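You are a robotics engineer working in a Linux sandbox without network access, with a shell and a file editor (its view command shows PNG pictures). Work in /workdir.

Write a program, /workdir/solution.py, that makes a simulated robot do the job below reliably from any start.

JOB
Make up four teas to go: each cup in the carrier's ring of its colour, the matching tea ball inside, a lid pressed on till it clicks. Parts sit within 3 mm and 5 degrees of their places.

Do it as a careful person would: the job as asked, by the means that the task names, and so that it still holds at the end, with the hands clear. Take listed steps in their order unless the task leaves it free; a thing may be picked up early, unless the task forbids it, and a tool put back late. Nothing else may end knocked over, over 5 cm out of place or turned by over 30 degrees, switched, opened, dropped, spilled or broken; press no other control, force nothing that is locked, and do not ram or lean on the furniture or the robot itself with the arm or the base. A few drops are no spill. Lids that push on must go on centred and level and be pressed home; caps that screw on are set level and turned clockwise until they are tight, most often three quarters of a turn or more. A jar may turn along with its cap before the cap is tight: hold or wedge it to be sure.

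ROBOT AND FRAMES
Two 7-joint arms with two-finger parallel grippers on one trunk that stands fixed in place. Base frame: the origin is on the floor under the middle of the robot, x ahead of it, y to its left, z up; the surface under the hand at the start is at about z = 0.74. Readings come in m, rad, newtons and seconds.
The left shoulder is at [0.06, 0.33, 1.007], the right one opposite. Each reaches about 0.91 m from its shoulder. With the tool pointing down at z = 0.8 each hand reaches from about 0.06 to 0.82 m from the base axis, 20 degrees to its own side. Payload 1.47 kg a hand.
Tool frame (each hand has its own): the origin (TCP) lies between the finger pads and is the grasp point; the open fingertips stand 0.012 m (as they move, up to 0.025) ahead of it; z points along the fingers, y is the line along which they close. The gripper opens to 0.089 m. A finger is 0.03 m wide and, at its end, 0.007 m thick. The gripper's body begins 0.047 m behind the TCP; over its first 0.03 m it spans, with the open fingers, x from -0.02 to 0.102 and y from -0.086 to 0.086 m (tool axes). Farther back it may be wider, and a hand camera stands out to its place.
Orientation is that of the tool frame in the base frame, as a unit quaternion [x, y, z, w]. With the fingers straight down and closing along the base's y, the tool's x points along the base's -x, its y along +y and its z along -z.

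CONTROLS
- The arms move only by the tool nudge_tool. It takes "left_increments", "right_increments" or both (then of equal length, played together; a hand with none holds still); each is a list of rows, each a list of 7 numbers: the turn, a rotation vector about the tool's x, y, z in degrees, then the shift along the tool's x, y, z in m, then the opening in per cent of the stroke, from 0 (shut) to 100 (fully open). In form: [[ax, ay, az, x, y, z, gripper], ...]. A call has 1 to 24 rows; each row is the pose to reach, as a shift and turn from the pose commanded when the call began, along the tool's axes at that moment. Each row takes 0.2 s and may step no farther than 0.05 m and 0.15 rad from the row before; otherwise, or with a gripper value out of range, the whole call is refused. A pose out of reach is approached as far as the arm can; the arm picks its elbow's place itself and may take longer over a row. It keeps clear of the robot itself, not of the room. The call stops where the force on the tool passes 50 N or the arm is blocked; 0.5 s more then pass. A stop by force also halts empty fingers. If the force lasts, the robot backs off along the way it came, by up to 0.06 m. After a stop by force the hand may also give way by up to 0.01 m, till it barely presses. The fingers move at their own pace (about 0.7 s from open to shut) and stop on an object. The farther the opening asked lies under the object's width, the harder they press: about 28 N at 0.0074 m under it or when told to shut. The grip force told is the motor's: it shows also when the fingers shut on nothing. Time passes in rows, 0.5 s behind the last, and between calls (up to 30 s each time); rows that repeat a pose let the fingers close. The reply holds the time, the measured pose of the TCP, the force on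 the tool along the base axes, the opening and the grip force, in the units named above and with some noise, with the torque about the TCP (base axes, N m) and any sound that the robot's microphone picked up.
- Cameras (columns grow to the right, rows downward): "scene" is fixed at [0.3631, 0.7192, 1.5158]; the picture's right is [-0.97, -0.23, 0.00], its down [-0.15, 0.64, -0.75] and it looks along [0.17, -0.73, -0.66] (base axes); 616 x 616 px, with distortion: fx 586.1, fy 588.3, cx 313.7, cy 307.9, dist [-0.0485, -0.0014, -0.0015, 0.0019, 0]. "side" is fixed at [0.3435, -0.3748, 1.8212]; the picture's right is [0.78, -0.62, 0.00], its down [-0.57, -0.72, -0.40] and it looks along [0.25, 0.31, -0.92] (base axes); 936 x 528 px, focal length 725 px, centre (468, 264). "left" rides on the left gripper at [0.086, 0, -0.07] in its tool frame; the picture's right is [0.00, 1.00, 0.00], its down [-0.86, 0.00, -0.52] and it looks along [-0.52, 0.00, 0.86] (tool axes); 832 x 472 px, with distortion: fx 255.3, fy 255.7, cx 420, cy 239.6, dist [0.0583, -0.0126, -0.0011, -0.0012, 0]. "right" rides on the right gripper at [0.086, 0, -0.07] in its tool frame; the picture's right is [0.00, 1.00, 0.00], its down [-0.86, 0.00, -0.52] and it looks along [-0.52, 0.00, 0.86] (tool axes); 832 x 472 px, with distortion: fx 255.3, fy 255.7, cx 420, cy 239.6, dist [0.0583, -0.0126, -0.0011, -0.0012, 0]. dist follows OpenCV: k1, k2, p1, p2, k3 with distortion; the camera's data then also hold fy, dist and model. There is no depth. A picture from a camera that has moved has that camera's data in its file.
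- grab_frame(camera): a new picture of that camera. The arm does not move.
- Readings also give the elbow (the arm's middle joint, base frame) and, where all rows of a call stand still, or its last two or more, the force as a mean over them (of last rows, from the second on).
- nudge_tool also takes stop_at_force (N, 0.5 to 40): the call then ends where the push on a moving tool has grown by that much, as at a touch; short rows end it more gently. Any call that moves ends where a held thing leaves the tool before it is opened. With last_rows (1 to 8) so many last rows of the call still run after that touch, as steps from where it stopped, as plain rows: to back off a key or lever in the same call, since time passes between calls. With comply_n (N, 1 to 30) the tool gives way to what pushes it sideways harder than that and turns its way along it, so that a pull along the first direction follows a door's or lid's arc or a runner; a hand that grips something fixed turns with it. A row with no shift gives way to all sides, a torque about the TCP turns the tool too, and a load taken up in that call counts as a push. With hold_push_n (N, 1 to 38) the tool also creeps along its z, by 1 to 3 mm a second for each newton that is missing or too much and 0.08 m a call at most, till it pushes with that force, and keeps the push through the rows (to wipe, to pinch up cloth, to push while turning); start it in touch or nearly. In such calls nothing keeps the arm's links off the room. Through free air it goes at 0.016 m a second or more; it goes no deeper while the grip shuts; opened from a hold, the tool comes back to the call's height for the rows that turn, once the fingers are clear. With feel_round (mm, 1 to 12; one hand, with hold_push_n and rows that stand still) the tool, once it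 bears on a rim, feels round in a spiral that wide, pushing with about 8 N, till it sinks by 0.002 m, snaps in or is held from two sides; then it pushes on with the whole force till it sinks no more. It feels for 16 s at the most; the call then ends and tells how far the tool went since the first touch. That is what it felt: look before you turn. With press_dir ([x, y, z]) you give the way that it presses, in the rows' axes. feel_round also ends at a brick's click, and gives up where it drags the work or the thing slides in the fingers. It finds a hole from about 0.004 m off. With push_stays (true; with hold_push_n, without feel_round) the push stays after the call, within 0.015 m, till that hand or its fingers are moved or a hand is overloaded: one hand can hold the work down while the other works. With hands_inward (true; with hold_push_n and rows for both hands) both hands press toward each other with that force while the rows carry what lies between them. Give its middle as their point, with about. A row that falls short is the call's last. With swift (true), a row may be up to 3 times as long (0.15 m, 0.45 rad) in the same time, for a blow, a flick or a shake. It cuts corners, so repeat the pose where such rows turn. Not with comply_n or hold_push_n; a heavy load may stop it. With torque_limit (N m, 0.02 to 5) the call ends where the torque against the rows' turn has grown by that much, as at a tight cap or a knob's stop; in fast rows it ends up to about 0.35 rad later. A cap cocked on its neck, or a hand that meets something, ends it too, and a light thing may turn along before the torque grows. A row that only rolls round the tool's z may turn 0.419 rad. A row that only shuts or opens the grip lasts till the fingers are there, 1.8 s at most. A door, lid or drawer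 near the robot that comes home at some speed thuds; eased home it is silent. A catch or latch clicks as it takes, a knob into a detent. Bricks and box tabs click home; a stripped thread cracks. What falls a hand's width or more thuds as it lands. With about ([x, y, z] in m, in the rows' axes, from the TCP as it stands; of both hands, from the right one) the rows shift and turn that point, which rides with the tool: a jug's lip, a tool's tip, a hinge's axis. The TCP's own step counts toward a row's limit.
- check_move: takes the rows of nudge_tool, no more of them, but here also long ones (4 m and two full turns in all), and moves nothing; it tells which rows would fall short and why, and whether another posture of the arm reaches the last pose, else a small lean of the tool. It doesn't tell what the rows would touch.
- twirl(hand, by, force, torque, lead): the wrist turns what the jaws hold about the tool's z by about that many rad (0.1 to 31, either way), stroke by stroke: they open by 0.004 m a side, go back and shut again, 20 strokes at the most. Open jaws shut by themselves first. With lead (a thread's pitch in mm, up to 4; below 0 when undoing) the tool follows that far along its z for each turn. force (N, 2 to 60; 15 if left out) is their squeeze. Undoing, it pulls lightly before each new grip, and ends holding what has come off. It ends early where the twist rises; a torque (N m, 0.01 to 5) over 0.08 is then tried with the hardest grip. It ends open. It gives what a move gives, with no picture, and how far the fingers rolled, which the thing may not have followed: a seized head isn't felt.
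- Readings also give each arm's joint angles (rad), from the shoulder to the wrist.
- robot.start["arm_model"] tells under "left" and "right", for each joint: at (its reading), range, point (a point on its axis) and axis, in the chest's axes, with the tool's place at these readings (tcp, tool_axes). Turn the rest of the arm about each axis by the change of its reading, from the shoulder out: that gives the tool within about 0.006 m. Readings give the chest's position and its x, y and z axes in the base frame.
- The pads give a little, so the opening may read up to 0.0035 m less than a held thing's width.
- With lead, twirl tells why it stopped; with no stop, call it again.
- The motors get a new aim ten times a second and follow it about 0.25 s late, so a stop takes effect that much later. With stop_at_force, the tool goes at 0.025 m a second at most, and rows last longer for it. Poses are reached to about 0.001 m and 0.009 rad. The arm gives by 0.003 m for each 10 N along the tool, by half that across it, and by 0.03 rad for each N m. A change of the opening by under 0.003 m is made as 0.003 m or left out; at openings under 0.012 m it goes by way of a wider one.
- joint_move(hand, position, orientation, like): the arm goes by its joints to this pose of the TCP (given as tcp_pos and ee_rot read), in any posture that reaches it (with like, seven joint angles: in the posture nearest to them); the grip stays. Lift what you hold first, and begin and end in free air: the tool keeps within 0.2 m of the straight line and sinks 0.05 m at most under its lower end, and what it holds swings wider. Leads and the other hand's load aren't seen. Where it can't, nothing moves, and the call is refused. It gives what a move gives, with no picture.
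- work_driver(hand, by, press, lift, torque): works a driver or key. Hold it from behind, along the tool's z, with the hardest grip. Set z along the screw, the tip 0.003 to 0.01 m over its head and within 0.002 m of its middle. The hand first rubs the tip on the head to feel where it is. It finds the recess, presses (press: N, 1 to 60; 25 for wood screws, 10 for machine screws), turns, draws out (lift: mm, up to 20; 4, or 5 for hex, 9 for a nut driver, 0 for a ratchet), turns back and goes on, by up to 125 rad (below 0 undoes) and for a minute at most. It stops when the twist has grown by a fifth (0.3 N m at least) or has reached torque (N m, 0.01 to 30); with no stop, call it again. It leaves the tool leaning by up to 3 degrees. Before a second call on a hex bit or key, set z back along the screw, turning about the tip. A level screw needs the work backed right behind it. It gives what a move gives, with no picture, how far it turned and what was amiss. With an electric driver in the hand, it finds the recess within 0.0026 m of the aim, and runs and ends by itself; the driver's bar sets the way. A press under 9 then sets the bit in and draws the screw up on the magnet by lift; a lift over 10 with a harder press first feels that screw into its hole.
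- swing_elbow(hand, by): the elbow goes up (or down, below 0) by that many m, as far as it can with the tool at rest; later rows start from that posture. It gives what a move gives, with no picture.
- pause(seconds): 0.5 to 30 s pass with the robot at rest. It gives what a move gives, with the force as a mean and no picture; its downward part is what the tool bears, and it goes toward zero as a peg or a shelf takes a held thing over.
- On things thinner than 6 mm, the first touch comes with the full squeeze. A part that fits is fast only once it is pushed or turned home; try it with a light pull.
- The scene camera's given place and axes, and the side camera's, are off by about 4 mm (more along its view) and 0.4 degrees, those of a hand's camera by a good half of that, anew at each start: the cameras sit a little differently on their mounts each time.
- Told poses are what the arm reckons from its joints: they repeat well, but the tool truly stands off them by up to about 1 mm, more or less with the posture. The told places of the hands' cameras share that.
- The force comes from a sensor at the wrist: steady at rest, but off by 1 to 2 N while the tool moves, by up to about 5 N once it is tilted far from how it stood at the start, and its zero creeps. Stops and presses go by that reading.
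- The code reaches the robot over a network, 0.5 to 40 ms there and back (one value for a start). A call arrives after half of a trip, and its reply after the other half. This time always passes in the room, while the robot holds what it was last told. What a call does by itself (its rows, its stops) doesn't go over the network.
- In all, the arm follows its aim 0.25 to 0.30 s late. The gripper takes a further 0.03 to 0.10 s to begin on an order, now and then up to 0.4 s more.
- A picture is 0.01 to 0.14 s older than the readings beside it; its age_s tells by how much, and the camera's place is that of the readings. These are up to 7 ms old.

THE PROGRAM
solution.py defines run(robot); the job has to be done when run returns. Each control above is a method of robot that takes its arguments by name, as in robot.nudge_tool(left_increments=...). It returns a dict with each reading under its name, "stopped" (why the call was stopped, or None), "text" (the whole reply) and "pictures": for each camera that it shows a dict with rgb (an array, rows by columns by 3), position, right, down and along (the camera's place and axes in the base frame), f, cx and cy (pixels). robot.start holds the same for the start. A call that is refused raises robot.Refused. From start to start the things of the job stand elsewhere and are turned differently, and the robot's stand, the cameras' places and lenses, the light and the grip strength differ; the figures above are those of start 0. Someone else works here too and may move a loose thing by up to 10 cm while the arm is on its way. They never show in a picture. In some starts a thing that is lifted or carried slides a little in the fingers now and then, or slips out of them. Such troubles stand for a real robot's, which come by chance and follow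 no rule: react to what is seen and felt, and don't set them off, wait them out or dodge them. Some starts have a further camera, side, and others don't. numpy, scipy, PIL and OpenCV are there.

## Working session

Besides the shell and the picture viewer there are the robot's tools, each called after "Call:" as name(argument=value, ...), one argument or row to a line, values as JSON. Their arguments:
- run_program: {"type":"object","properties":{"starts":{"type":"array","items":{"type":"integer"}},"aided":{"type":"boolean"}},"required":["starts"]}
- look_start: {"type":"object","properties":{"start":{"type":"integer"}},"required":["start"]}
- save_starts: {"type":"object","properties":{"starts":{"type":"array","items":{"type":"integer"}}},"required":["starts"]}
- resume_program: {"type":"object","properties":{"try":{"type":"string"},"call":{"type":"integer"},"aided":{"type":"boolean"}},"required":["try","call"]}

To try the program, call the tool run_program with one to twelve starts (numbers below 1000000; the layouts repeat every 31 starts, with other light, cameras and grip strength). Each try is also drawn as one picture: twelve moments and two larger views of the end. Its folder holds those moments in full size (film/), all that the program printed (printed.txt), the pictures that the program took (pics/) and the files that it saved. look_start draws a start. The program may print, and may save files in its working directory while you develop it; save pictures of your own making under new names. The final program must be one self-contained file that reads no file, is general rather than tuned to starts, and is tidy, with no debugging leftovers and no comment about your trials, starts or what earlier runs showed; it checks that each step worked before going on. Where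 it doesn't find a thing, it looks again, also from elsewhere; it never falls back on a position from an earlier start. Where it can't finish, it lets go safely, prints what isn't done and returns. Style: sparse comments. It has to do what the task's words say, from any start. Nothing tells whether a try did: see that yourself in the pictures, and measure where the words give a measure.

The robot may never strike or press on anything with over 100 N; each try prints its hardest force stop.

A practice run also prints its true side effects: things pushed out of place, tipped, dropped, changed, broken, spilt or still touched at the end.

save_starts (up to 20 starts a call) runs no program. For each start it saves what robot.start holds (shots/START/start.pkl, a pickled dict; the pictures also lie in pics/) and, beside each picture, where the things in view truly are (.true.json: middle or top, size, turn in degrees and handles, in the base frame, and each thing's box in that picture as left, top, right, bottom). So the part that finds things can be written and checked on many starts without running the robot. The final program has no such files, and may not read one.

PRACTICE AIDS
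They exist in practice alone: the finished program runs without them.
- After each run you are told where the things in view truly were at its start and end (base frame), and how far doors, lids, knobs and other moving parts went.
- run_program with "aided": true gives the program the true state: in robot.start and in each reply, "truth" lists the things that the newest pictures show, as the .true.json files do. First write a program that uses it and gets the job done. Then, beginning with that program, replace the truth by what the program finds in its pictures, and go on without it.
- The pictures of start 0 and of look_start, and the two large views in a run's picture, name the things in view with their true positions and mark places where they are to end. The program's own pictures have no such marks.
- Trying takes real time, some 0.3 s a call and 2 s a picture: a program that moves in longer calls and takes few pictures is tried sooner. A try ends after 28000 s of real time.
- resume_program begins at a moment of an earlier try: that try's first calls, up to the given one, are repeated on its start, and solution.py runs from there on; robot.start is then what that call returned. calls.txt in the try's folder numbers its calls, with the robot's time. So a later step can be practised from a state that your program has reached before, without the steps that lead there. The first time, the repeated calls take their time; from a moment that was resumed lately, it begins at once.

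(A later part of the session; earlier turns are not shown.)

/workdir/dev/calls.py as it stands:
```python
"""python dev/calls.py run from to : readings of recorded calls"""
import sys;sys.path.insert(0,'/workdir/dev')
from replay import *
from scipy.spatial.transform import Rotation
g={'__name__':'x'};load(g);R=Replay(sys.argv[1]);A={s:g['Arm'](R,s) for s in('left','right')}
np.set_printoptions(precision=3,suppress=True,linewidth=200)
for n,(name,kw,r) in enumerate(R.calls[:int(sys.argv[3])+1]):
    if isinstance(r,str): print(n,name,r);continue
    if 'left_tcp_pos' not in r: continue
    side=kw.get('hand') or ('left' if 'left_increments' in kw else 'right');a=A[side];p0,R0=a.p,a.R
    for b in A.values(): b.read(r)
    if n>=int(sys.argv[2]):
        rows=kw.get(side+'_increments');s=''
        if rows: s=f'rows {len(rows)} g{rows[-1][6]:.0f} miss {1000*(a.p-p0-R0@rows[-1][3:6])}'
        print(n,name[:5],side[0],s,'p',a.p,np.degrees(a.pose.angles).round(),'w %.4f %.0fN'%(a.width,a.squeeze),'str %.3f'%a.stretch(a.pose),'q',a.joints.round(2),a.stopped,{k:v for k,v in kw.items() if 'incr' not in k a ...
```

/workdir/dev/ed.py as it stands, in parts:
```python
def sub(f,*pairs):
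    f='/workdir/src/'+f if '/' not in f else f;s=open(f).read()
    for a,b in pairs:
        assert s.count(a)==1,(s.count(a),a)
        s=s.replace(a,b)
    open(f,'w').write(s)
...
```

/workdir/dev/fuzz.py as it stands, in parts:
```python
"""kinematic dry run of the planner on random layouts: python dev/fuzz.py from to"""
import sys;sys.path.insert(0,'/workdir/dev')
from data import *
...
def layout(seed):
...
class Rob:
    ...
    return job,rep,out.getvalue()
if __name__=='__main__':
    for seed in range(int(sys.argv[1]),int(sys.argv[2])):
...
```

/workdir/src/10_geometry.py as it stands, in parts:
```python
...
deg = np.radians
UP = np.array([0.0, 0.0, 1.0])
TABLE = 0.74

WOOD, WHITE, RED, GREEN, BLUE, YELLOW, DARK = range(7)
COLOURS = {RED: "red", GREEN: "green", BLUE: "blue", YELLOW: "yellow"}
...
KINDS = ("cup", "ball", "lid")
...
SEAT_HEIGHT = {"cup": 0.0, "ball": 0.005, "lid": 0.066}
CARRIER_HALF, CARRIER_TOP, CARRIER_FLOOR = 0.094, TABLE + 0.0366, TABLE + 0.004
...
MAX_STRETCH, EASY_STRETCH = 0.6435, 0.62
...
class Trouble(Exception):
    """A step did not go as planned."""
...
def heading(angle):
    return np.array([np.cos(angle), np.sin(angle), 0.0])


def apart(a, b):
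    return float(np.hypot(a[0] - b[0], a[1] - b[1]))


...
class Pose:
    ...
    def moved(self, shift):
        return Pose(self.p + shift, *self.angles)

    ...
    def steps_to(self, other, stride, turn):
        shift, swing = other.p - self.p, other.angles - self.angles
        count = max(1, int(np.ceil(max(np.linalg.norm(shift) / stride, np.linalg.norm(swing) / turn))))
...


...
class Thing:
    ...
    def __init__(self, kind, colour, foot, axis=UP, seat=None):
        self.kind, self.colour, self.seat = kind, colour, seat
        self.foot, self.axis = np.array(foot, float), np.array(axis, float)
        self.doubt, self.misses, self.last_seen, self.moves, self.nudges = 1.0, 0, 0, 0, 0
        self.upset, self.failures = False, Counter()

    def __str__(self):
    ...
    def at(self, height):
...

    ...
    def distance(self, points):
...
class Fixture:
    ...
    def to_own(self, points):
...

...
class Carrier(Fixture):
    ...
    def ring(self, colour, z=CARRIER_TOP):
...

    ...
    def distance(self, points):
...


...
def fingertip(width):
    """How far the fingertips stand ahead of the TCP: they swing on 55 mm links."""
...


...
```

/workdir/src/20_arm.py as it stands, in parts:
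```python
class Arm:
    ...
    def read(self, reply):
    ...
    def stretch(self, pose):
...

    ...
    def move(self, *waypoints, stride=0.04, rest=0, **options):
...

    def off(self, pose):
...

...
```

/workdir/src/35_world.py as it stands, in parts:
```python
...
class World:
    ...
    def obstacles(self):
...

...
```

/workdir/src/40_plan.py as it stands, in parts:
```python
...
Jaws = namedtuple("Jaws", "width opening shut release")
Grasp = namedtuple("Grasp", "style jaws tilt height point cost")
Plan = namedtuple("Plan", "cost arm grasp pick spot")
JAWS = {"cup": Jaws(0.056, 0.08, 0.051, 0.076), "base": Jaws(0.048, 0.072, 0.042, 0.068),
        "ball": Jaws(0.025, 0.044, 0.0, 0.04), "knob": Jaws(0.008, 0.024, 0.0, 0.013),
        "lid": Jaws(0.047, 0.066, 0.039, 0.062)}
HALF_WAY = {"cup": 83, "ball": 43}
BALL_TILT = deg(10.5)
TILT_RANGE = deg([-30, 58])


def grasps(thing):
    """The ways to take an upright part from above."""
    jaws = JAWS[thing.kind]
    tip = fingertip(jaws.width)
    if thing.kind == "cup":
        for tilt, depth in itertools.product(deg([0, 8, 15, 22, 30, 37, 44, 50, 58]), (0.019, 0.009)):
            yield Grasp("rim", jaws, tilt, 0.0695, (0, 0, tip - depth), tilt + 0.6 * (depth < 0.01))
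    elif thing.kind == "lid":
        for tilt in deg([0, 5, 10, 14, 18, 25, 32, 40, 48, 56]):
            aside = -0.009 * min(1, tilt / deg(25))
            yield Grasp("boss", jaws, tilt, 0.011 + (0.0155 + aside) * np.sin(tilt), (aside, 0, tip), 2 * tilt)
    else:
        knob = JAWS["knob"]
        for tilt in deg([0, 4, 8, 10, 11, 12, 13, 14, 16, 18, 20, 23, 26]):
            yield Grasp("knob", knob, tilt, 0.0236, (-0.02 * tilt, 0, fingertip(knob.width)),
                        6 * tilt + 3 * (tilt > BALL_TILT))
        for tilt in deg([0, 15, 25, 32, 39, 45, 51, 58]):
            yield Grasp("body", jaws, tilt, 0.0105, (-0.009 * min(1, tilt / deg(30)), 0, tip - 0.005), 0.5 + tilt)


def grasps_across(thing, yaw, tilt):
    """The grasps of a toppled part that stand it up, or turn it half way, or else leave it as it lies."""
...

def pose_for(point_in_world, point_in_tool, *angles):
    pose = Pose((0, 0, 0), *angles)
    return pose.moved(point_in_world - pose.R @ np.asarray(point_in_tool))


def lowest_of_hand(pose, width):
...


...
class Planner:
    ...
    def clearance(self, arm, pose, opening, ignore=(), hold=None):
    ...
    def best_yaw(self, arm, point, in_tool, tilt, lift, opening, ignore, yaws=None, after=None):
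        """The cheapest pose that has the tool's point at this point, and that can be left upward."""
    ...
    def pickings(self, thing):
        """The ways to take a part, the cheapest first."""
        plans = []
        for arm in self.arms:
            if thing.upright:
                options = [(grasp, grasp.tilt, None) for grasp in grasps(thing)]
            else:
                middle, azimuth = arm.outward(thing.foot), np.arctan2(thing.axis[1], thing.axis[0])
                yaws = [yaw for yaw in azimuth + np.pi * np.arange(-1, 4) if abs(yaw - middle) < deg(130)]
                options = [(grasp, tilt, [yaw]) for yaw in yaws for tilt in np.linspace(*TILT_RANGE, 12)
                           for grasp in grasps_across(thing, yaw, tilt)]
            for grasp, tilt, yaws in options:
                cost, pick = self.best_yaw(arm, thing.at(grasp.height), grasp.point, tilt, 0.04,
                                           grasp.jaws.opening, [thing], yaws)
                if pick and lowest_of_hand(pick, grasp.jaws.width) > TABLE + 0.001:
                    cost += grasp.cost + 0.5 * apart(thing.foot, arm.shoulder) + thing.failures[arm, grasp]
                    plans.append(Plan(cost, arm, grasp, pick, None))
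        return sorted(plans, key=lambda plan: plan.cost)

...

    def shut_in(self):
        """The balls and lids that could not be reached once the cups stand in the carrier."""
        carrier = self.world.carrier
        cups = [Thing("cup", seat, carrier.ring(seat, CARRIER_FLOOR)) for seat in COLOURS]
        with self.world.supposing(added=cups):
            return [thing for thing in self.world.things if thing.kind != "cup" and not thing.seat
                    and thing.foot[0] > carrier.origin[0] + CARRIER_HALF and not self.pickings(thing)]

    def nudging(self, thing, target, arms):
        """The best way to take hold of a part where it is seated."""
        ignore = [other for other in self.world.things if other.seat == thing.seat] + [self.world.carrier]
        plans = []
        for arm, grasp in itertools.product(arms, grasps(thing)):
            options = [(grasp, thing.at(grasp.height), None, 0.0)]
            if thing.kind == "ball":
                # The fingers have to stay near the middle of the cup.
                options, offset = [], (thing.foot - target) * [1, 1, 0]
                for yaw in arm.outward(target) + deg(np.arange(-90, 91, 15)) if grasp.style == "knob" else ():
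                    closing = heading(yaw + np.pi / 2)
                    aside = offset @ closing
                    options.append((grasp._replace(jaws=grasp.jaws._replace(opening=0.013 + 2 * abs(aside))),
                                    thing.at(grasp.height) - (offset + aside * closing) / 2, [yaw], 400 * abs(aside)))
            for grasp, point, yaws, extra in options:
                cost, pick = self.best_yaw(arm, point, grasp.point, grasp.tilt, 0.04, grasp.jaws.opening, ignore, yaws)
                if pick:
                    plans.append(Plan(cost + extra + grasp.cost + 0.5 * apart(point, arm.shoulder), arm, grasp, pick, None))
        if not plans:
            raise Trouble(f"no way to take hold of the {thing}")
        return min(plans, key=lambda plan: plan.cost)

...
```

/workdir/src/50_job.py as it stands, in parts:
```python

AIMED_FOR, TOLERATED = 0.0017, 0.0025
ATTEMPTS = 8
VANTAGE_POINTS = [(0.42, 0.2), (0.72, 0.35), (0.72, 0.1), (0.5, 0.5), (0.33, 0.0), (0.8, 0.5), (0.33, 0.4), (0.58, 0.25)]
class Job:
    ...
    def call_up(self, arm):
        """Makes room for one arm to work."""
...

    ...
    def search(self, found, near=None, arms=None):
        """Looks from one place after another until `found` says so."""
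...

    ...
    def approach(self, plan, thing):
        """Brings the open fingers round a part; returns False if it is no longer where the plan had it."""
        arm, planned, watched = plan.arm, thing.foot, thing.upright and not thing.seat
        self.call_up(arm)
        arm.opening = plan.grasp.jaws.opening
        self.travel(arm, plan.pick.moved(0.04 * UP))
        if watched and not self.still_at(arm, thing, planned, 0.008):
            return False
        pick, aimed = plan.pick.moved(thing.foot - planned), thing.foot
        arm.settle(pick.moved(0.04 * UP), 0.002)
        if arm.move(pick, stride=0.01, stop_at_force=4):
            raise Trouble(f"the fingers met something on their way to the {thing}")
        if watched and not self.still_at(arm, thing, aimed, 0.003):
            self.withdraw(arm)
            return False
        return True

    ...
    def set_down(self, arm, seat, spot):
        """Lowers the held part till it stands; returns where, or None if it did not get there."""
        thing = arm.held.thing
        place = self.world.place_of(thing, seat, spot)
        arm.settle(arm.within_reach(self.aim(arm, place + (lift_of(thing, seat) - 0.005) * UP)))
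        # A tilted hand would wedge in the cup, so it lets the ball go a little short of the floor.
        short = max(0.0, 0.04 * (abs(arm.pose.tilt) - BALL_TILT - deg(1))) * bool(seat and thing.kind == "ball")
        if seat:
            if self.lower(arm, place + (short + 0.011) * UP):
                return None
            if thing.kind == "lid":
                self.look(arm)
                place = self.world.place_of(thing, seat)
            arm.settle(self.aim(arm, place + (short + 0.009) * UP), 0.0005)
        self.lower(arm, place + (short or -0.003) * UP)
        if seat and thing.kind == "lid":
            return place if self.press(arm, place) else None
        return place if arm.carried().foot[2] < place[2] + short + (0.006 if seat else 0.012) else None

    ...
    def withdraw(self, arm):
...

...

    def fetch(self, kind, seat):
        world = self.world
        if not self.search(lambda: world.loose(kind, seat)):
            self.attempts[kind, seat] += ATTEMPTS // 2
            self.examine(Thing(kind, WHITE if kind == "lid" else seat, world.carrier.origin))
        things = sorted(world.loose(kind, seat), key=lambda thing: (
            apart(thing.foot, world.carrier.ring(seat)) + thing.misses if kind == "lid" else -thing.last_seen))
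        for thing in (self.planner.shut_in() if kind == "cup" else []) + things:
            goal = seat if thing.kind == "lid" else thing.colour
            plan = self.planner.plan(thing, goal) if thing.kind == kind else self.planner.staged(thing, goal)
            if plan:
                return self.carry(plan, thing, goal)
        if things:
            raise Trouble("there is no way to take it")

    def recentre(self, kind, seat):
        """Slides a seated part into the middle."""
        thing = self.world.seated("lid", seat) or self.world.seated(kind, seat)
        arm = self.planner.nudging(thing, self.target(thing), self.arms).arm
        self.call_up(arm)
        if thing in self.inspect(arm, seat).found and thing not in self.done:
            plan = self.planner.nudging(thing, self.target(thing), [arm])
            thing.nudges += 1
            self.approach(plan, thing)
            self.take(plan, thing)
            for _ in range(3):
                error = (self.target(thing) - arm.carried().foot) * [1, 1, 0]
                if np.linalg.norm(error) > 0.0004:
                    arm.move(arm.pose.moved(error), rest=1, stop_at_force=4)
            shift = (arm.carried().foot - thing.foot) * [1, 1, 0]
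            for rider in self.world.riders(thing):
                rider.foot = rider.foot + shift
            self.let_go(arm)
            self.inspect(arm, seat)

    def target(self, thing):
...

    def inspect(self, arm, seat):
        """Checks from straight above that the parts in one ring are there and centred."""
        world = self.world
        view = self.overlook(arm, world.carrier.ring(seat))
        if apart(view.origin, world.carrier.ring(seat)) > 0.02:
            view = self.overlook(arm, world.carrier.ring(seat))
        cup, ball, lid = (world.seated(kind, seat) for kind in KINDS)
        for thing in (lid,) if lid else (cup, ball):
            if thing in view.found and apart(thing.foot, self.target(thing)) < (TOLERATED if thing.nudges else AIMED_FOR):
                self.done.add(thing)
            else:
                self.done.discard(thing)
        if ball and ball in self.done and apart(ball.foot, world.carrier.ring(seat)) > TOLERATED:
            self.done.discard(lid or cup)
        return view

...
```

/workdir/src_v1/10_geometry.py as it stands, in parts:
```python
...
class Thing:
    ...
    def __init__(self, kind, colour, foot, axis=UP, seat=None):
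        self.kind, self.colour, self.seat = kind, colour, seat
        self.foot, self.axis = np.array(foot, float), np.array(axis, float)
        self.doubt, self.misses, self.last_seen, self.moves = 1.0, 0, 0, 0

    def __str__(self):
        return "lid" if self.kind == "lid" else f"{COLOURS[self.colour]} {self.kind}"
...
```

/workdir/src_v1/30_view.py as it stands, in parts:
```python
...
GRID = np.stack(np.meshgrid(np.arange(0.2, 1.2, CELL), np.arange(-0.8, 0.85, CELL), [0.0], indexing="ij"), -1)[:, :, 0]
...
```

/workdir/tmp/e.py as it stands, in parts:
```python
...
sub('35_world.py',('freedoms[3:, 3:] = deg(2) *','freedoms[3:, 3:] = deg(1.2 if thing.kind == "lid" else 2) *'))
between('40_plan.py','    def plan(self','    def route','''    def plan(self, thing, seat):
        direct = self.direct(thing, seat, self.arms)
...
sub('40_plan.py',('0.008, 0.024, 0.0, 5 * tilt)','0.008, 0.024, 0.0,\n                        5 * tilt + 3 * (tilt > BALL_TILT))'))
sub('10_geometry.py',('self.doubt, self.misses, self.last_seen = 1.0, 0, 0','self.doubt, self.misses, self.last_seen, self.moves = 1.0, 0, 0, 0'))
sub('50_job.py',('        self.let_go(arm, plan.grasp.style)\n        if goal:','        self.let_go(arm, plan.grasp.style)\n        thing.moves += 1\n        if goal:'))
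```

```bash
cd /workdir && python - <<'E'
import sys;sys.path.insert(0,'dev')
from ed import *
sub('10_geometry.py',("""        self.doubt, self.misses, self.last_seen, self.moves, self.nudges = 1.0, 0, 0, 0, 0
        self.upset, self.failures = False, Counter()
""","""        self.doubt, self.misses, self.last_seen, self.moves = 1.0, 0, 0, 0
        self.upset, self.tolerance, self.failures = False, AIMED_FOR, Counter()
"""),("TABLE = 0.74\n","TABLE = 0.74\nAIMED_FOR, TOLERATED = 0.0017, 0.0025\n"))
sub('50_job.py',("AIMED_FOR, TOLERATED = 0.0017, 0.0025\n",""),
("""(TOLERATED if thing.nudges else AIMED_FOR)""","thing.tolerance"),
("""        arm = self.planner.nudging(thing, self.target(thing), self.arms).arm
        self.call_up(arm)
""","""        _, arm, grasp, *_ = self.planner.nudging(thing, self.target(thing), self.arms)
        if thing.kind == "ball" and headroom(grasp.tilt):
            thing.tolerance = TOLERATED
        self.call_up(arm)
"""),
("""            thing.nudges += 1
""","""            thing.tolerance = TOLERATED
            self.attempts[kind, seat] += 1
"""),
("""        # A tilted hand would wedge in the cup, so it lets the ball go a little short of the floor.
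        short = max(0.0, 0.04 * (abs(arm.pose.tilt) - BALL_TILT - deg(1))) * bool(seat and thing.kind == "ball")
""","""        short = headroom(arm.pose.tilt) if seat and thing.kind == "ball" else 0.0
"""),
("""        if arm.move(pick, stride=0.01, stop_at_force=4):
""","""        if arm.move(pick, stride=0.01, stop_at_force=4) and arm.off(pick) > 0.0025:
"""),
("""    def fetch(self, kind, seat):
""","""    def shove(self, thing):
        plan = self.planner.shoving(thing)
        if not plan:
            raise Trouble("there is no way to take it")
        start = thing.foot
        if self.approach(plan, thing):
            plan.arm.move(plan.arm.pose.moved(plan.spot - start), stride=0.004, stop_at_force=4)
            thing.foot = thing.foot + plan.spot - start
            self.withdraw(plan.arm)
        thing.upset = True

    def fetch(self, kind, seat):
"""),
("""        if things:
            raise Trouble("there is no way to take it")
""","""        if things:
            self.shove(things[self.attempts[kind, seat] % len(things)])
"""))
sub('40_plan.py',("""Jaws(0.008, 0.024, 0.0, 0.013),
        "lid": Jaws(0.047, 0.066, 0.039, 0.062)}""","""Jaws(0.008, 0.024, 0.0, 0.0123),
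        "lid": Jaws(0.047, 0.066, 0.039, 0.062), "shut": Jaws(0.0, 0.0, 0.0, 0.0)}"""),
("BALL_TILT = deg(10.5)\n",""),
("""def grasps(thing):
""",'''def headroom(tilt):
    """How far above a cup's floor a ball has to be for leaning fingers to open without wedging in the rim."""
    return max(0.0, 0.047 * (abs(tilt) - deg(8.5)))


def grasps(thing):
'''),
("""(-0.02 * tilt, 0, fingertip(knob.width)),
                        6 * tilt + 3 * (tilt > BALL_TILT))""","""(-0.017 * tilt, 0, fingertip(knob.width)),
                        6 * tilt + 3 * (headroom(tilt) > 0.002))"""),
("""                    options.append((grasp._replace(jaws=grasp.jaws._replace(opening=0.013 + 2 * abs(aside))),
                                    thing.at(grasp.height) - (offset + aside * closing) / 2, [yaw], 400 * abs(aside)))
""","""                    jaws = grasp.jaws._replace(opening=grasp.jaws.release + 2 * abs(aside))
                    point = thing.at(grasp.height + min(0.003, headroom(grasp.tilt))) - (offset + aside * closing) / 2
                    options.append((grasp._replace(jaws=jaws), point, [yaw], 400 * abs(aside)))
"""),
("""                           for grasp in grasps_across(thing, yaw, tilt)]
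""","""                           for grasp in grasps_across(thing, yaw, tilt)]
            if thing.kind == "ball":
                options += [(grasp, grasp.tilt, None) for grasp in grasps_aside()]
"""),
("""def pose_for(""",'''def grasps_aside():
    """Grasps with the fingers' edge, which get a ball out of a tight place however it lies."""
    jaws = JAWS["ball"]._replace(opening=0.038)
    for tilt, aside in itertools.product(deg([0, 12, 24]), (-0.009, 0.009)):
        yield Grasp("across", jaws, tilt, 0.0105, (aside, 0, fingertip(jaws.width) - 0.003), 15 + tilt)


def pose_for('''),
("""    def shut_in(self):
""",'''    def shoving(self, thing):
        """A push with shut fingers that gets a part out of a tight place, to the plan's spot."""
        outline = thing.outline()
        low, high = outline[:, 2].min(), outline[:, 2].max()
        others = [body for body in self.world.obstacles() if body is not thing]
        arm = min(self.arms, key=lambda arm: apart(thing.foot, arm.shoulder))
        plans = []
        for angle, length in itertools.product(deg(np.arange(0, 360, 20)), (0.04, 0.09)):
            way = heading(angle)
            room = [min(0.08, *(body.distance(outline + share * length * way).min() for body in others))
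                    for share in np.linspace(0, 1, 5)]
            if min(room) < room[0] - 0.002 or room[-1] < room[0] + 0.008:
                continue
            behind = ((thing.middle - outline) @ way).max()
            for share, gap, tilt in itertools.product((0.35, 0.7), (0.013, 0.024), deg([0, 15, 30, 45])):
                grasp = Grasp("shove", JAWS["shut"], tilt, low + share * (high - low), (0, 0, fingertip(0.0)), tilt + share)
                start = (thing.middle - (behind + gap) * way) * [1, 1, 0] + grasp.height * UP
                cost, pick = self.best_yaw(arm, start, grasp.point, tilt, 0.04, 0.0, ())
                if pick and lowest_of_hand(pick, 0.0) > TABLE + 0.001:
                    shift = (length + gap - 0.01) * way
                    if arm.stretch(pick.moved(shift)) < MAX_STRETCH and all(
                            self.clearance(arm, pose, 0.0, [thing]) > 0.002 for pose in pick.steps_to(pick.moved(shift), 0.02, 1)):
                        plans.append(Plan(cost + grasp.cost + 15 * length - 80 * room[-1], arm, grasp, pick, thing.foot + shift))
                        break
        return min(plans, key=lambda plan: plan.cost, default=None)

    def shut_in(self):
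'''))
E
./build.sh hook; cat dev/data.py | head -30
cat > dev/fuzz_fallen.py <<'E'
"""fallen parts near the carrier: is there a plan or a shove? python dev/fuzz_fallen.py a b"""
import sys;sys.path.insert(0,'/workdir/dev')
from fuzz import *
def case(seed):
    r=np.random.default_rng(seed+1000);th,car,card=layout(seed);kind=r.choice(['cup','cup','ball','ball','lid'])
    seats=list(r.permutation(list(COLOURS)));t=[x for x in th if x.kind==kind and x.colour in(seats[-1],WHITE)][0]
    n=r.integers(0,4)
    for k in KINDS[:KINDS.index(kind)+1]:
        for s in (seats[:n] if k==kind else seats):
            x=[x for x in th if x.kind==k and x.colour in(s,WHITE) and not x.seat and x is not t][0];x.seat=s;x.foot=car.ring(s,CARRIER_FLOOR)+SEAT_HEIGHT[k]*UP
    lean=deg(r.choice({'cup':[0,83,83,83,180],'ball':[0,43,102],'lid':[0]}[kind]));az=r.uniform(0,6.28)
    t.axis=np.cos(lean)*UP+np.sin(lean)*heading(az);top=r.random()<0.2 and kind=='ball'
    for i in range(10000):
        t.foot=car.origin+r.uniform(-.17,.17,3)*[1,1,0];t.foot[2]=0;t.foot[2]=(CARRIER_TOP if top else TABLE)-t.outline()[:,2].min();o=np.vstack([t.outline(),t.middle])
        if top:
            if car.distance((t.middle*[1,1,0])[None])[0]<-.005 and all(x.distance(o).min()>0 for x in th+[card] if x is not t):break
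        elif 0<car.distance(o).min()<.015 and all(x.distance(o).min()>0 for x in th+[card] if x is not t) and car.to_own(t.middle)[0]<.08: break
    return th,car,card,t,seats[-1],lean,top
if __name__=='__main__':
  for seed in range(int(sys.argv[1]),int(sys.argv[2])):
    th,car,card,t,seat,lean,top=case(seed);job=Job(Rob());W=job.world;W.things,W.carrier,W.card=th,car,card;W.bare[:]=(GRID[...,0]>.3)&(GRID[...,0]<1)&(abs(GRID[...,1])<.65)
    s=f'{seed} {t.kind} lean {np.degrees(lean):.0f} {"TOP" if top else ""} at {car.to_own(t.middle)[:2].round(3)} carx {car.origin[0]}';t0=time.time()
    for i in range(3):
        p=job.planner.plan(t,seat)
        if p: s+=f' plan {p.grasp.style} {p.cost:.1f}';break
        p=job.planner.shoving(t)
        if not p: s+=' NONE';break
        s+=f' shove {(p.spot-t.foot)[:2].round(3)} tilt {np.degrees(p.pick.tilt):.0f}';t.foot=p.spot.copy();t.foot[2]+=TABLE-t.outline()[:,2].min() if car.distance((t.middle*[1,1,0])[None])[0]>0 else 0
    print(s,'%.0fs'%(time.time()-t0),flush=True)
E
(python dev/fuzz_fallen.py 0 50 > tmp/ff0.txt 2>&1 & python dev/fuzz_fallen.py 50 100 > tmp/ff1.txt 2>&1; wait); cat tmp/ff0.txt tmp/ff1.txt | grep -E "shove|NONE|Error|line"; cat tmp/ff?.txt | wc -l
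```

```text
1780 solution.py
import json,glob,sys,os,pickle,numpy as np,cv2
from PIL import Image
exec(''.join(open(f).read() for f in sorted(glob.glob('/workdir/src/*.py'))),globals())
NAME={v:k for k,v in COLOURS.items()}
START=pickle.load(open('/workdir/shots/0/start.pkl','rb'))
class FakeRobot: start=START
def setarm(a,p,R,w):
    a.p=np.array(p);a.R=np.array(R);a.width=w
    a.pose=Pose(a.p,np.arctan2(-a.R[0,1],a.R[1,1]),np.arctan2(a.R[2,0],-a.R[2,2]),-np.arcsin(a.R[2,1]))
    a.elbow=a.shoulder+[0,0,0.3]
def fake_arms():
    A={s:Arm(FakeRobot,s) for s in ('left','right')}
    for a in A.values(): park(a)
    return A
def park(a):
    p=np.array([0.44,a.sign*0.46,0.99]);setarm(a,p,Pose(p,a.outward(p)).R,0.08)
def picture(f):
    d=json.load(open(f[:-4]+'.json'));d['rgb']=np.array(Image.open(f).convert('RGB'));return d
def looks(run):
    L=[json.loads(l) for l in open(run+'/looks.jsonl')]
    F=[f for f in sorted(glob.glob(run+'/pics/*.png')) if '/000_' not in f and 'scene' not in f]
    assert len(F)==len(L),(len(F),len(L))
    for l,f in zip(L,F): l['file']=f
    return L
def view_of(l,A):
    a=A[l['side']];o=[b for b in A.values() if b is not a][0];park(o);setarm(a,l['p'],l['R'],l['width'])
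    return View(picture(l['file']),a,o)
def truth_of(T):
    things=[];car=card=None
    for t in T:
13 cup lean 83  at [0.07  0.128] carx 0.705 shove [0.071 0.06 ] tilt 15 plan across 3.5 4s
36 cup lean 83  at [-0.125 -0.129] carx 0.605 shove [-0.016 -0.092] tilt 0 plan across 2.0 7s
42 ball lean 43 TOP at [0.029 0.002] carx 0.605 shove [0.093 0.   ] tilt 45 plan across 16.2 2s
46 cup lean 83  at [0.018 0.13 ] carx 0.605 shove [0.046 0.081] tilt 0 plan across 3.0 3s
47 cup lean 83  at [-0.014 -0.13 ] carx 0.605 shove [-0.046 -0.081] tilt 0 plan across 1.7 7s
67 cup lean 83  at [-0.052 -0.134] carx 0.655 shove [ 0.016 -0.092] tilt 0 plan across 2.5 5s
88 cup lean 83  at [-0.124 -0.095] carx 0.605 shove [-0.007 -0.042] tilt 15 plan across 1.7 2s
99 cup lean 83  at [-0.115  0.107] carx 0.705 shove [-0.071 -0.06 ] tilt 30 plan across 1.2 2s
100
```

Call:
run_program(
  starts=[166,104,126,197,99,161],
)

```text
start 166: the program ran to its end; ended at 479 s after 326 calls; force stops 0; side effects: none; picture: runs/025_start166/film.png
truly, at the start (base frame, m): red cup middle [0.582, -0.42, 0.776], turned 41.0 degrees; red tea ball middle [0.617, 0.363, 0.754], turned -37.0 degrees; yellow cup middle [0.744, 0.232, 0.776], turned 81.0 degrees; yellow tea ball middle [0.498, -0.063, 0.754], turned -55.0 degrees; green cup middle [0.656, -0.147, 0.776], turned 120.0 degrees; green tea ball middle [0.721, 0.302, 0.754], turned 42.0 degrees; blue cup middle [0.426, 0.094, 0.776], turned -87.0 degrees; blue tea ball middle [0.42, -0.257, 0.754], turned -23.0 degrees; cup lid middle [0.509, 0.337, 0.751], turned 135.0 degrees; cup lid middle [0.606, -0.274, 0.751], turned 163.0 degrees; cup lid middle [0.744, 0.454, 0.751], turned -5.0 degrees; cup lid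 middle [0.845, -0.246, 0.751], turned 33.0 degrees; cup carrier middle [0.705, 0.05, 0.758], turned -90.0 degrees
truly, at the end (base frame, m): red cup middle [0.752, 0.1, 0.78], turned 82.0 degrees; red tea ball middle [0.753, 0.1, 0.763], turned -44.0 degrees; yellow cup middle [0.753, 0.004, 0.78], turned 52.0 degrees; yellow tea ball middle [0.752, 0.004, 0.763], turned -53.0 degrees; green cup middle [0.658, 0.1, 0.78], turned 121.0 degrees; green tea ball middle [0.659, 0.099, 0.763], turned 38.0 degrees; blue cup middle [0.657, 0.003, 0.78], turned -97.0 degrees; blue tea ball middle [0.656, 0.003, 0.763], turned -19.0 degrees; cup lid middle [0.752, 0.1, 0.821], turned 131.0 degrees; cup lid middle [0.657, 0.003, 0.821], turned 170.0 degrees; cup lid middle [0.658, 0.1, 0.821], turned -6.0 degrees; cup lid middle [0.753, 0.004, 0.821], turned 35.0 degrees

start 104: the program ran to its end; ended at 482 s after 312 calls; force stops 0; side effects: none; picture: runs/025_start104/film.png
truly, at the start (base frame, m): red cup middle [0.582, -0.42, 0.776], turned 41.0 degrees; red tea ball middle [0.617, 0.363, 0.754], turned -37.0 degrees; yellow cup middle [0.744, 0.232, 0.776], turned 81.0 degrees; yellow tea ball middle [0.498, -0.063, 0.754], turned -55.0 degrees; green cup middle [0.656, -0.147, 0.776], turned 120.0 degrees; green tea ball middle [0.721, 0.302, 0.754], turned 42.0 degrees; blue cup middle [0.426, 0.094, 0.776], turned -87.0 degrees; blue tea ball middle [0.42, -0.257, 0.754], turned -23.0 degrees; cup lid middle [0.509, 0.337, 0.751], turned 135.0 degrees; cup lid middle [0.606, -0.274, 0.751], turned 163.0 degrees; cup lid middle [0.744, 0.454, 0.751], turned -5.0 degrees; cup lid middle [0.845, -0.246, 0.751], turned 33.0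 degrees
truly, at the end (base frame, m): red cup middle [0.752, 0.097, 0.78], turned 83.0 degrees; red tea ball middle [0.754, 0.098, 0.763], turned -44.0 degrees; yellow cup middle [0.752, 0.002, 0.78], turned 48.0 degrees; yellow tea ball middle [0.752, 0.003, 0.763], turned -54.0 degrees; green cup middle [0.657, 0.097, 0.78], turned 120.0 degrees; green tea ball middle [0.658, 0.098, 0.763], turned 38.0 degrees; blue cup middle [0.658, 0.003, 0.78], turned -82.0 degrees; blue tea ball middle [0.659, 0.003, 0.763], turned -19.0 degrees; cup lid middle [0.752, 0.097, 0.821], turned 131.0 degrees; cup lid middle [0.658, 0.003, 0.821], turned 171.0 degrees; cup lid middle [0.657, 0.097, 0.821], turned -6.0 degrees; cup lid middle [0.752, 0.002, 0.821], turned 35.0 degrees

start 126: the program ran to its end; ended at 460 s after 323 calls; force stops 0; side effects: none; picture: runs/025_start126/film.png
truly, at the start (base frame, m): red cup middle [0.449, -0.049, 0.776], turned -131.0 degrees; red tea ball middle [0.386, 0.212, 0.754], turned -83.0 degrees; yellow cup middle [0.613, 0.5, 0.776], turned -170.0 degrees; yellow tea ball middle [0.58, -0.116, 0.754], turned 143.0 degrees; green cup middle [0.68, -0.282, 0.776], turned 82.0 degrees; green tea ball middle [0.414, 0.423, 0.754], turned -96.0 degrees; blue cup middle [0.664, 0.304, 0.776], turned -77.0 degrees; blue tea ball middle [0.563, -0.178, 0.754], turned -6.0 degrees; cup lid middle [0.528, 0.604, 0.751], turned 61.0 degrees; cup lid middle [0.441, 0.091, 0.751], turned -157.0 degrees; cup lid middle [0.872, 0.465, 0.751], turned -147.0 degrees; cup lid middle [0.748, -0.056, 0.751], turned 114.0 degrees; cup carrier middle [0.655, 0.15, 0.758], turned -90.0 degrees
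truly, at the end (base frame, m): red cup middle [0.705, 0.198, 0.78], turned -128.0 degrees; red tea ball middle [0.705, 0.197, 0.763], turned -75.0 degrees; yellow cup middle [0.704, 0.101, 0.78], turned 140.0 degrees; yellow tea ball middle [0.705, 0.101, 0.763], turned 149.0 degrees; green cup middle [0.607, 0.197, 0.78], turned 119.0 degrees; green tea ball middle [0.607, 0.197, 0.763], turned -110.0 degrees; blue cup middle [0.607, 0.101, 0.78], turned -110.0 degrees; blue tea ball middle [0.607, 0.101, 0.763], turned 1.0 degrees; cup lid middle [0.607, 0.101, 0.821], turned 38.0 degrees; cup lid middle [0.704, 0.101, 0.821], turned -159.0 degrees; cup lid middle [0.607, 0.197, 0.821], turned -154.0 degrees; cup lid middle [0.705, 0.198, 0.821], turned 114.0 degrees; cup carrier middle [0.655, 0.15, 0.758], turned -90.0 degrees

start 197: the program ran to its end; ended at 461 s after 321 calls; force stops 0; side effects: none; picture: runs/025_start197/film.png
truly, at the start (base frame, m): red cup middle [0.582, -0.42, 0.776], turned 41.0 degrees; red tea ball middle [0.617, 0.363, 0.754], turned -37.0 degrees; yellow cup middle [0.744, 0.232, 0.776], turned 81.0 degrees; yellow tea ball middle [0.498, -0.063, 0.754], turned -55.0 degrees; green cup middle [0.656, -0.147, 0.776], turned 120.0 degrees; green tea ball middle [0.721, 0.302, 0.754], turned 42.0 degrees; blue cup middle [0.426, 0.094, 0.776], turned -87.0 degrees; blue tea ball middle [0.42, -0.257, 0.754], turned -23.0 degrees; cup lid middle [0.509, 0.337, 0.751], turned 135.0 degrees; cup lid middle [0.606, -0.274, 0.751], turned 163.0 degrees; cup lid middle [0.744, 0.454, 0.751], turned -5.0 degrees; cup lid middle [0.845, -0.246, 0.751], turned 33.0 degrees; cup carrier middle [0.705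, 0.05, 0.758], turned -90.0 degrees
truly, at the end (base frame, m): red cup middle [0.753, 0.099, 0.78], turned 82.0 degrees; red tea ball middle [0.754, 0.099, 0.763], turned -28.0 degrees; yellow cup middle [0.753, 0.002, 0.78], turned 50.0 degrees; yellow tea ball middle [0.751, 0.0, 0.763], turned -39.0 degrees; green cup middle [0.657, 0.098, 0.78], turned 136.0 degrees; green tea ball middle [0.659, 0.097, 0.763], turned 35.0 degrees; blue cup middle [0.656, 0.002, 0.78], turned -98.0 degrees; blue tea ball middle [0.657, 0.002, 0.763], turned -4.0 degrees; cup lid middle [0.753, 0.099, 0.821], turned 116.0 degrees; cup lid middle [0.656, 0.002, 0.821], turned 168.0 degrees; cup lid middle [0.657, 0.098, 0.821], turned -6.0 degrees; cup lid middle [0.753, 0.002, 0.821], turned 35.0 degrees

start 99: the program ran to its end; ended at 459 s after 317 calls; force stops 0; side effects: none; picture: runs/025_start99/film.png
truly, at the start (base frame, m): red cup middle [0.609, -0.176, 0.776], turned 59.0 degrees; red tea ball middle [0.529, 0.076, 0.754], turned 90.0 degrees; yellow cup middle [0.741, 0.385, 0.776], turned -124.0 degrees; yellow tea ball middle [0.568, 0.023, 0.754], turned -125.0 degrees; green cup middle [0.733, -0.142, 0.776], turned -160.0 degrees; green tea ball middle [0.542, 0.121, 0.754], turned 91.0 degrees; blue cup middle [0.75, 0.508, 0.776], turned -66.0 degrees; blue tea ball middle [0.81, -0.356, 0.754], turned 11.0 degrees; cup lid middle [0.627, 0.271, 0.751], turned -16.0 degrees; cup lid middle [0.661, -0.292, 0.751], turned 9.0 degrees; cup lid middle [0.822, 0.27, 0.751], turned -52.0 degrees; cup lid middle [0.884, -0.261, 0.751], turned 101.0 degrees
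truly, at the end (base frame, m): red cup middle [0.754, 0.099, 0.78], turned 60.0 degrees; red tea ball middle [0.755, 0.099, 0.763], turned 162.0 degrees; yellow cup middle [0.753, 0.004, 0.78], turned -164.0 degrees; yellow tea ball middle [0.752, 0.003, 0.763], turned -127.0 degrees; green cup middle [0.657, 0.098, 0.78], turned -158.0 degrees; green tea ball middle [0.657, 0.097, 0.763], turned 93.0 degrees; blue cup middle [0.657, 0.003, 0.78], turned -79.0 degrees; blue tea ball middle [0.657, 0.004, 0.763], turned 14.0 degrees; cup lid middle [0.657, 0.098, 0.821], turned -16.0 degrees; cup lid middle [0.657, 0.003, 0.821], turned 20.0 degrees; cup lid middle [0.754, 0.099, 0.821], turned -54.0 degrees; cup lid middle [0.753, 0.004, 0.821], turned 113.0 degrees

start 161: the program ran to its end; ended at 417 s after 286 calls; force stops 0; side effects: none; picture: runs/025_start161/film.png
truly, at the start (base frame, m): red cup middle [0.609, -0.176, 0.776], turned 59.0 degrees; red tea ball middle [0.529, 0.076, 0.754], turned 90.0 degrees; yellow cup middle [0.741, 0.385, 0.776], turned -124.0 degrees; yellow tea ball middle [0.568, 0.023, 0.754], turned -125.0 degrees; green cup middle [0.733, -0.142, 0.776], turned -160.0 degrees; green tea ball middle [0.542, 0.121, 0.754], turned 91.0 degrees; blue cup middle [0.75, 0.508, 0.776], turned -66.0 degrees; blue tea ball middle [0.81, -0.356, 0.754], turned 11.0 degrees; cup lid middle [0.627, 0.271, 0.751], turned -16.0 degrees; cup lid middle [0.661, -0.292, 0.751], turned 9.0 degrees; cup lid middle [0.822, 0.27, 0.751], turned -52.0 degrees; cup lid middle [0.884, -0.261, 0.751], turned 101.0 degrees
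truly, at the end (base frame, m): red cup middle [0.753, 0.098, 0.78], turned 61.0 degrees; red tea ball middle [0.754, 0.099, 0.763], turned 162.0 degrees; yellow cup middle [0.753, 0.003, 0.78], turned -129.0 degrees; yellow tea ball middle [0.753, 0.005, 0.763], turned -134.0 degrees; green cup middle [0.657, 0.098, 0.78], turned -157.0 degrees; green tea ball middle [0.658, 0.098, 0.763], turned 94.0 degrees; blue cup middle [0.658, 0.002, 0.78], turned -78.0 degrees; blue tea ball middle [0.659, 0.003, 0.763], turned 18.0 degrees; cup lid middle [0.657, 0.098, 0.821], turned -16.0 degrees; cup lid middle [0.658, 0.002, 0.821], turned 20.0 degrees; cup lid middle [0.753, 0.098, 0.821], turned -53.0 degrees; cup lid middle [0.753, 0.003, 0.821], turned 110.0 degrees
```

```bash
cd /workdir; for r in runs/025_*; do echo "== $r"; cat $r/printed.txt | head -5; grep -h -E "RECENTRE|TROUBLE|CRASH|EXAMINED|shove|END" $r/log.txt | cut -c1-150; grep -A12 "FETCH ball yellow" $r/log.txt | grep -E "plan yellow|bring_over|inspect" | head -3; done
```

```text
== runs/025_start104
RECENTRE lid red call 294
RECENTRE lid yellow call 297
RECENTRE lid green call 299
RECENTRE lid blue call 309
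END calls 312 robot s 482 real s 645 cpu 29
  plan yellow ball [ 0.499 -0.062] right knob tilt 12>12 cost 4.83 spot None
    #157 bring_over r n=444 car held foot[-8.6 0.2 48.1] lev[12.  0.]
    #166 inspect r n=444 car ball off[-1.6 0.5] cup off[-1.1 0.3]
== runs/025_start126
RECENTRE cup yellow call 138
RECENTRE ball yellow call 148
RECENTRE lid blue call 302
RECENTRE lid red call 314
RECENTRE lid yellow call 316
RECENTRE lid green call 318
RECENTRE lid blue call 320
END calls 323 robot s 460 real s 621 cpu 20
  plan yellow ball [ 0.581 -0.117] left knob tilt 0>0 cost 0.36 spot None
    #129 bring_over l n=444 car held foot[-0.5 -0.3 48.9] lev[0. 0.]
    #138 inspect l n=444 car ball off[-0.3 -2.0] cup off[0.2 -1.8]
== runs/025_start161
RECENTRE lid yellow call 227
RECENTRE lid red call 276
RECENTRE lid yellow call 279
RECENTRE lid green call 281
RECENTRE lid blue call 283
END calls 286 robot s 417 real s 590 cpu 23
  plan yellow ball [0.567 0.025] left knob tilt 11>11 cost 4.83 spot None
    #123 bring_over l n=444 car held foot[-7.1 0.1 47.4] lev[11.  0.]
    #132 inspect l n=444 car ball off[-0.4 2.1] cup off[-0.1 0.6]
== runs/025_start166
RECENTRE cup blue call 109
RECENTRE lid blue call 285
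RECENTRE lid red call 298
RECENTRE lid yellow call 300
RECENTRE lid green call 312
RECENTRE lid blue call 323
END calls 326 robot s 479 real s 629 cpu 25
  plan yellow ball [ 0.498 -0.061] right knob tilt 12>12 cost 4.87 spot None
    #147 bring_over r n=444 car held foot[-8.3 -0.1 48.0] lev[12.  0.]
    #156 inspect r n=444 car cup off[-0.4 0.5] ball off[-1.7 1.2]
== runs/025_start197
RECENTRE cup red call 43
RECENTRE ball yellow call 142
RECENTRE cup green call 162
RECENTRE ball blue call 192
RECENTRE lid green call 270
RECENTRE lid red call 303
RECENTRE lid yellow call 306
RECENTRE lid green call 316
RECENTRE lid blue call 318
END calls 321 robot s 461 real s 605 cpu 23
  plan yellow ball [ 0.496 -0.063] right knob tilt 12>12 cost 4.81 spot None
    #133 bring_over r n=444 car held foot[-8.3 -0.0 48.0] lev[12.  0.]
    #142 inspect r n=444 car cup off[1.5 -0.0] ball off[0.6 -1.9]
== runs/025_start99
RECENTRE ball yellow call 133
RECENTRE cup yellow call 143
RECENTRE lid green call 273
RECENTRE lid red call 307
RECENTRE lid yellow call 310
RECENTRE lid green call 312
RECENTRE lid blue call 314
END calls 317 robot s 459 real s 641 cpu 25
  plan yellow ball [0.568 0.023] left knob tilt 12>12 cost 4.86 spot None
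    #124 bring_over l n=444 car held foot[-8.1 0.1 48.3] lev[12.  0.]
    #133 inspect l n=444 car ball off[-1.4 1.2] cup off[0.5 -0.4]
```

```bash
cd /workdir && cat > dev/ballerr.py <<'E'
"""ball placement error along/across the arm, by tilt"""
import sys,re,numpy as np,glob
out=[]
for run in sys.argv[1:]:
    L=open(run+'/log.txt').read().splitlines();cup={};seat=None;kind=None;first=False
    for l in L:
        m=re.match(r'(FETCH|RECENTRE) (\w+) (\w+)',l)
        if m: what,kind,seat=m.groups();first=what=='FETCH' and kind=='ball';continue
        m=re.search(r'plan \w+ ball .*(left|right) knob tilt (\d+)',l)
        if m: side,tilt=m.group(1),int(m.group(2))
        if ' inspect ' in l:
            g=lambda k:(lambda m:m and np.array([float(x) for x in m.group(1).split()]))(re.search(k+r' off\[([^\]]*)\]',l))
            c,b=g('cup'),g('ball')
            if first and b is not None and c is not None and seat in cup:
                first=False;o=np.array([.9,-.43 if side=='left' else .43]);s=np.array([-o[1],o[0]])
                out.append((tilt,(b-cup[seat])@o,(b-cup[seat])@s,(c-cup[seat])@o,(c-cup[seat])@s,(b-c)@o,(b-c)@s))
                if tilt>=10: print(run,side,np.round(out[-1],1))
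            if c is not None: cup[seat]=c
out=np.array(out)
for lo,hi in((0,1),(1,7),(7,10),(10,20)):
    k=(out[:,0]>=lo)&(out[:,0]<hi);print(lo,hi,k.sum(),'mean',out[k,1:].mean(0).round(2),'sd',out[k,1:].std(0).round(2))
E
echo "cols: tilt | ball-aim out,side | cup moved out,side | ball-cup out,side"; python dev/ballerr.py runs/022_* runs/023_* runs/025_*; python dev/calls.py runs/025_start99 124 132 | cut -c1-200
```

```text
cols: tilt | ball-aim out,side | cup moved out,side | ball-cup out,side
runs/022_start104 right [14.  -0.4 -0.9  1.7 -0.2 -2.1 -0.7]
runs/023_start124 right [10.   0.2  0.4  0.9 -0.9 -0.7  1.2]
runs/023_start130 left [12.   0.3  0.4  0.2  0.4  0.  -0.1]
runs/023_start135 right [12.   0.4  1.3  0.   0.5  0.4  0.8]
runs/023_start166 right [12.  -0.6  0.7  2.4  1.2 -3.1 -0.4]
runs/025_start104 right [12.  -0.3  0.6  0.1  0.2 -0.4  0.4]
runs/025_start161 left [11.  -0.2  1.4  0.7  0.2 -0.9  1.2]
runs/025_start166 right [12.  -1.2  1.4 -0.4  0.2 -0.9  1.2]
runs/025_start197 right [12.   0.7 -1.7  2.4 -0.4 -1.6 -1.3]
runs/025_start99 left [12.  -0.7  1.1  1.7  0.5 -2.4  0.6]
0 1 83 mean [ 0.55 -0.09  0.14 -0.05  0.41 -0.03] sd [0.66 0.71 0.27 0.3  0.66 0.57]
1 7 14 mean [0.56 0.28 0.15 0.07 0.41 0.21] sd [0.61 0.83 0.32 0.64 0.51 0.43]
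7 10 4 mean [0.38 0.06 0.27 0.05 0.1  0.01] sd [1.02 1.12 0.51 0.79 0.62 0.45]
10 20 10 mean [-0.19  0.47  0.97  0.17 -1.16  0.3 ] sd [0.57 0.97 0.95 0.53 1.05 0.84]
125 nudge l rows 2 g0 miss [ 0.072 -0.394  0.5  ] p [0.749 0.004 0.872] [161.  12.   0.] w 0.0076 28N str 0.643 q [ 0.42  1.11  0.1   0.67 -0.12  1.16  0.15] None 
126 nudge l rows 8 g0 miss [-0.615 -0.085 -0.152] p [0.75  0.003 0.812] [161.  12.  -0.] w 0.0076 28N str 0.639 q [ 0.41  1.15  0.1   0.76 -0.12  1.02  0.15] None {'stop_at_force': 2.5}
127 nudge l rows 2 g0 miss [ 0.486 -0.183 -0.552] p [0.751 0.003 0.809] [161.  12.   0.] w 0.0076 27N str 0.639 q [ 0.41  1.16  0.09  0.74 -0.12  1.03  0.15] None 
128 nudge l rows 2 g0 miss [ 0.586 -0.183 -0.352] p [0.751 0.003 0.809] [161.  12.   0.] w 0.0076 28N str 0.639 q [ 0.41  1.16  0.09  0.74 -0.12  1.03  0.15] None 
129 nudge l rows 2 g0 miss [-0.614  0.319  0.148] p [0.75  0.004 0.801] [161.  12.   0.] w 0.0076 28N str 0.639 q [ 0.41  1.18  0.09  0.74 -0.12  1.02  0.15] None {'stop_at_force': 2.5}
130 nudge l rows 3 g14 miss [ 0.  -0.1  0.3] p [0.75  0.004 0.801] [161.  12.   0.] w 0.0120 0N str 0.640 q [ 0.41  1.18  0.09  0.74 -0.12  1.02  0.15] None 
131 nudge l rows 5 g14 miss [-0.039 -0.028  0.1  ] p [0.748 0.004 0.87 ] [161.  12.   0.] w 0.0120 0N str 0.643 q [ 0.42  1.11  0.09  0.66 -0.12  1.17  0.14] None 
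132 nudge l rows 5 g100 miss [ 0.357  0.268 -0.151] p [0.697 0.023 0.897] [161.  18.  -0.] w 0.0888 0N str 0.568 q [ 0.38  0.66  0.1   1.41 -0.13  0.76  0.2 ] None 
```

```bash
cd /workdir && python dev/calls.py runs/025_start197 132 142 | cut -c1-200; sed -n 130,143p runs/025_start197/calls.txt | cut -c1-150; grep -B1 -A6 "FETCH cup yellow" runs/025_start197/log.txt; cat dev/replay.py | head -30
```

```text
132 nudge r rows 14 g0 miss [ 0.33   0.676 -1.005] p [ 0.748 -0.001  0.876] [211.  12.  -0.] w 0.0076 28N str 0.644 q [ 0.36  1.12  0.23  0.64 -0.2   1.18 -0.05] None 
134 nudge r rows 2 g0 miss [-0.348  0.658  0.232] p [ 0.748 -0.002  0.872] [211.  12.  -0.] w 0.0076 28N str 0.643 q [ 0.36  1.12  0.23  0.65 -0.2   1.17 -0.05] None 
135 nudge r rows 8 g0 miss [-0.251 -0.991  0.131] p [ 0.75  -0.002  0.812] [212.  12.   0.] w 0.0076 28N str 0.639 q [ 0.35  1.18  0.22  0.73 -0.21  1.04 -0.05] None {'stop_at_force': 2.5}
136 nudge r rows 2 g0 miss [0.64  0.622 0.431] p [ 0.751 -0.001  0.81 ] [212.  12.   0.] w 0.0076 28N str 0.641 q [ 0.36  1.19  0.22  0.7  -0.21  1.05 -0.05] None 
137 nudge r rows 2 g0 miss [-0.26   0.222 -0.569] p [ 0.75  -0.001  0.809] [212.  11.  -0.] w 0.0076 28N str 0.642 q [ 0.36  1.2   0.22  0.68 -0.2   1.07 -0.06] None 
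138 nudge r rows 2 g0 miss [ 0.341 -0.579  0.631] p [ 0.751 -0.002  0.801] [212.  12.  -0.] w 0.0076 28N str 0.640 q [ 0.35  1.19  0.22  0.73 -0.21  1.03 -0.05] None {'stop_at_force': 2.5}
139 nudge r rows 3 g14 miss [-0.1  0.   0. ] p [ 0.751 -0.002  0.801] [212.  12.  -0.] w 0.0122 0N str 0.640 q [ 0.35  1.19  0.22  0.73 -0.21  1.03 -0.05] None 
140 nudge r rows 5 g14 miss [-0.531 -0.022 -0.7  ] p [ 0.748 -0.003  0.869] [212.  12.   0.] w 0.0122 0N str 0.642 q [ 0.36  1.11  0.22  0.69 -0.19  1.15 -0.06] None 
141 nudge r rows 5 g100 miss [-0.179 -0.11   0.049] p [ 0.702 -0.031  0.897] [211.  18.   0.] w 0.0889 0N str 0.568 q [ 0.24  0.68  0.26  1.41 -0.18  0.76 -0.02] None 
130 204.0 s nudge_tool
131 205.1 s nudge_tool
132 208.5 s nudge_tool
133 208.5 s grab_frame
134 209.6 s nudge_tool
135 212.8 s nudge_tool
136 213.7 s nudge_tool
137 214.7 s nudge_tool
138 215.8 s nudge_tool
139 216.9 s nudge_tool
140 218.5 s nudge_tool
141 220.1 s nudge_tool
142 220.1 s grab_frame
143 221.5 s nudge_tool
    #56 inspect l n=444 car cup off[0.5 1.2]
FETCH cup yellow call 56 t=96
  plan yellow cup [0.743 0.233] left rim tilt 15>15 cost 0.88 spot None
    #58 approach l n=444 car
    #60 approach l n=444
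    #64 bring_over l n=444 car held foot[-16.7 1.4 70.7] lev[14.7  0.6]
    #73 inspect l n=444 car cup off[-0.8 -0.7]
FETCH cup green call 73 t=117
"""replay a recorded run with the present sources: python dev/replay.py run [upto]"""
import sys,os,glob,pickle,numpy as np
from PIL import Image
class Diverged(BaseException): pass
class Replay:
    class Refused(Exception): pass
    def __init__(s,run,upto=10**9):
        f=open(run+'/rec.pkl','rb');s.calls=[];s.upto=upto
        while True:
            try: s.calls.append(pickle.load(f))
            except EOFError: break
        s.start=s.calls[0][2];s.n=0;s.truth=None;s.time=0
        for k,p in s.start['pictures'].items():
            if os.path.exists(f'{run}/pics/000_{k}.png'): p['rgb']=np.array(Image.open(f'{run}/pics/000_{k}.png').convert('RGB'))
        files=[f for f in sorted(glob.glob(run+'/pics/*.png'),key=lambda f:int(os.path.basename(f).split('_')[0])) if '/000_' not in f]
        for n,k,r in s.calls:
            if n=='grab_frame' and files: r['file']=files.pop(0)
    def __getattr__(s,name):
        def call(**kw):
            s.n+=1
            if s.n>=len(s.calls) or s.n>s.upto or s.calls[s.n][0]!=name: raise Diverged(f'call {s.n}: {name}')
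            r=s.calls[s.n][2]
            if isinstance(r,str): raise s.Refused(r)
            s.truth=r.get('truth');s.time=r.get('time',s.time)
            if name=='grab_frame':
                r=dict(r);r['pictures']={k:dict(p,rgb=np.array(Image.open(r['file']).convert('RGB'))) for k,p in r['pictures'].items()}
            return r
        return call
def load(g):
    exec(compile(''.join(open(f).read() for f in sorted(glob.glob('/workdir/src/*.py'))+['/workdir/dev/hook.py']),'all','exec'),g)
```

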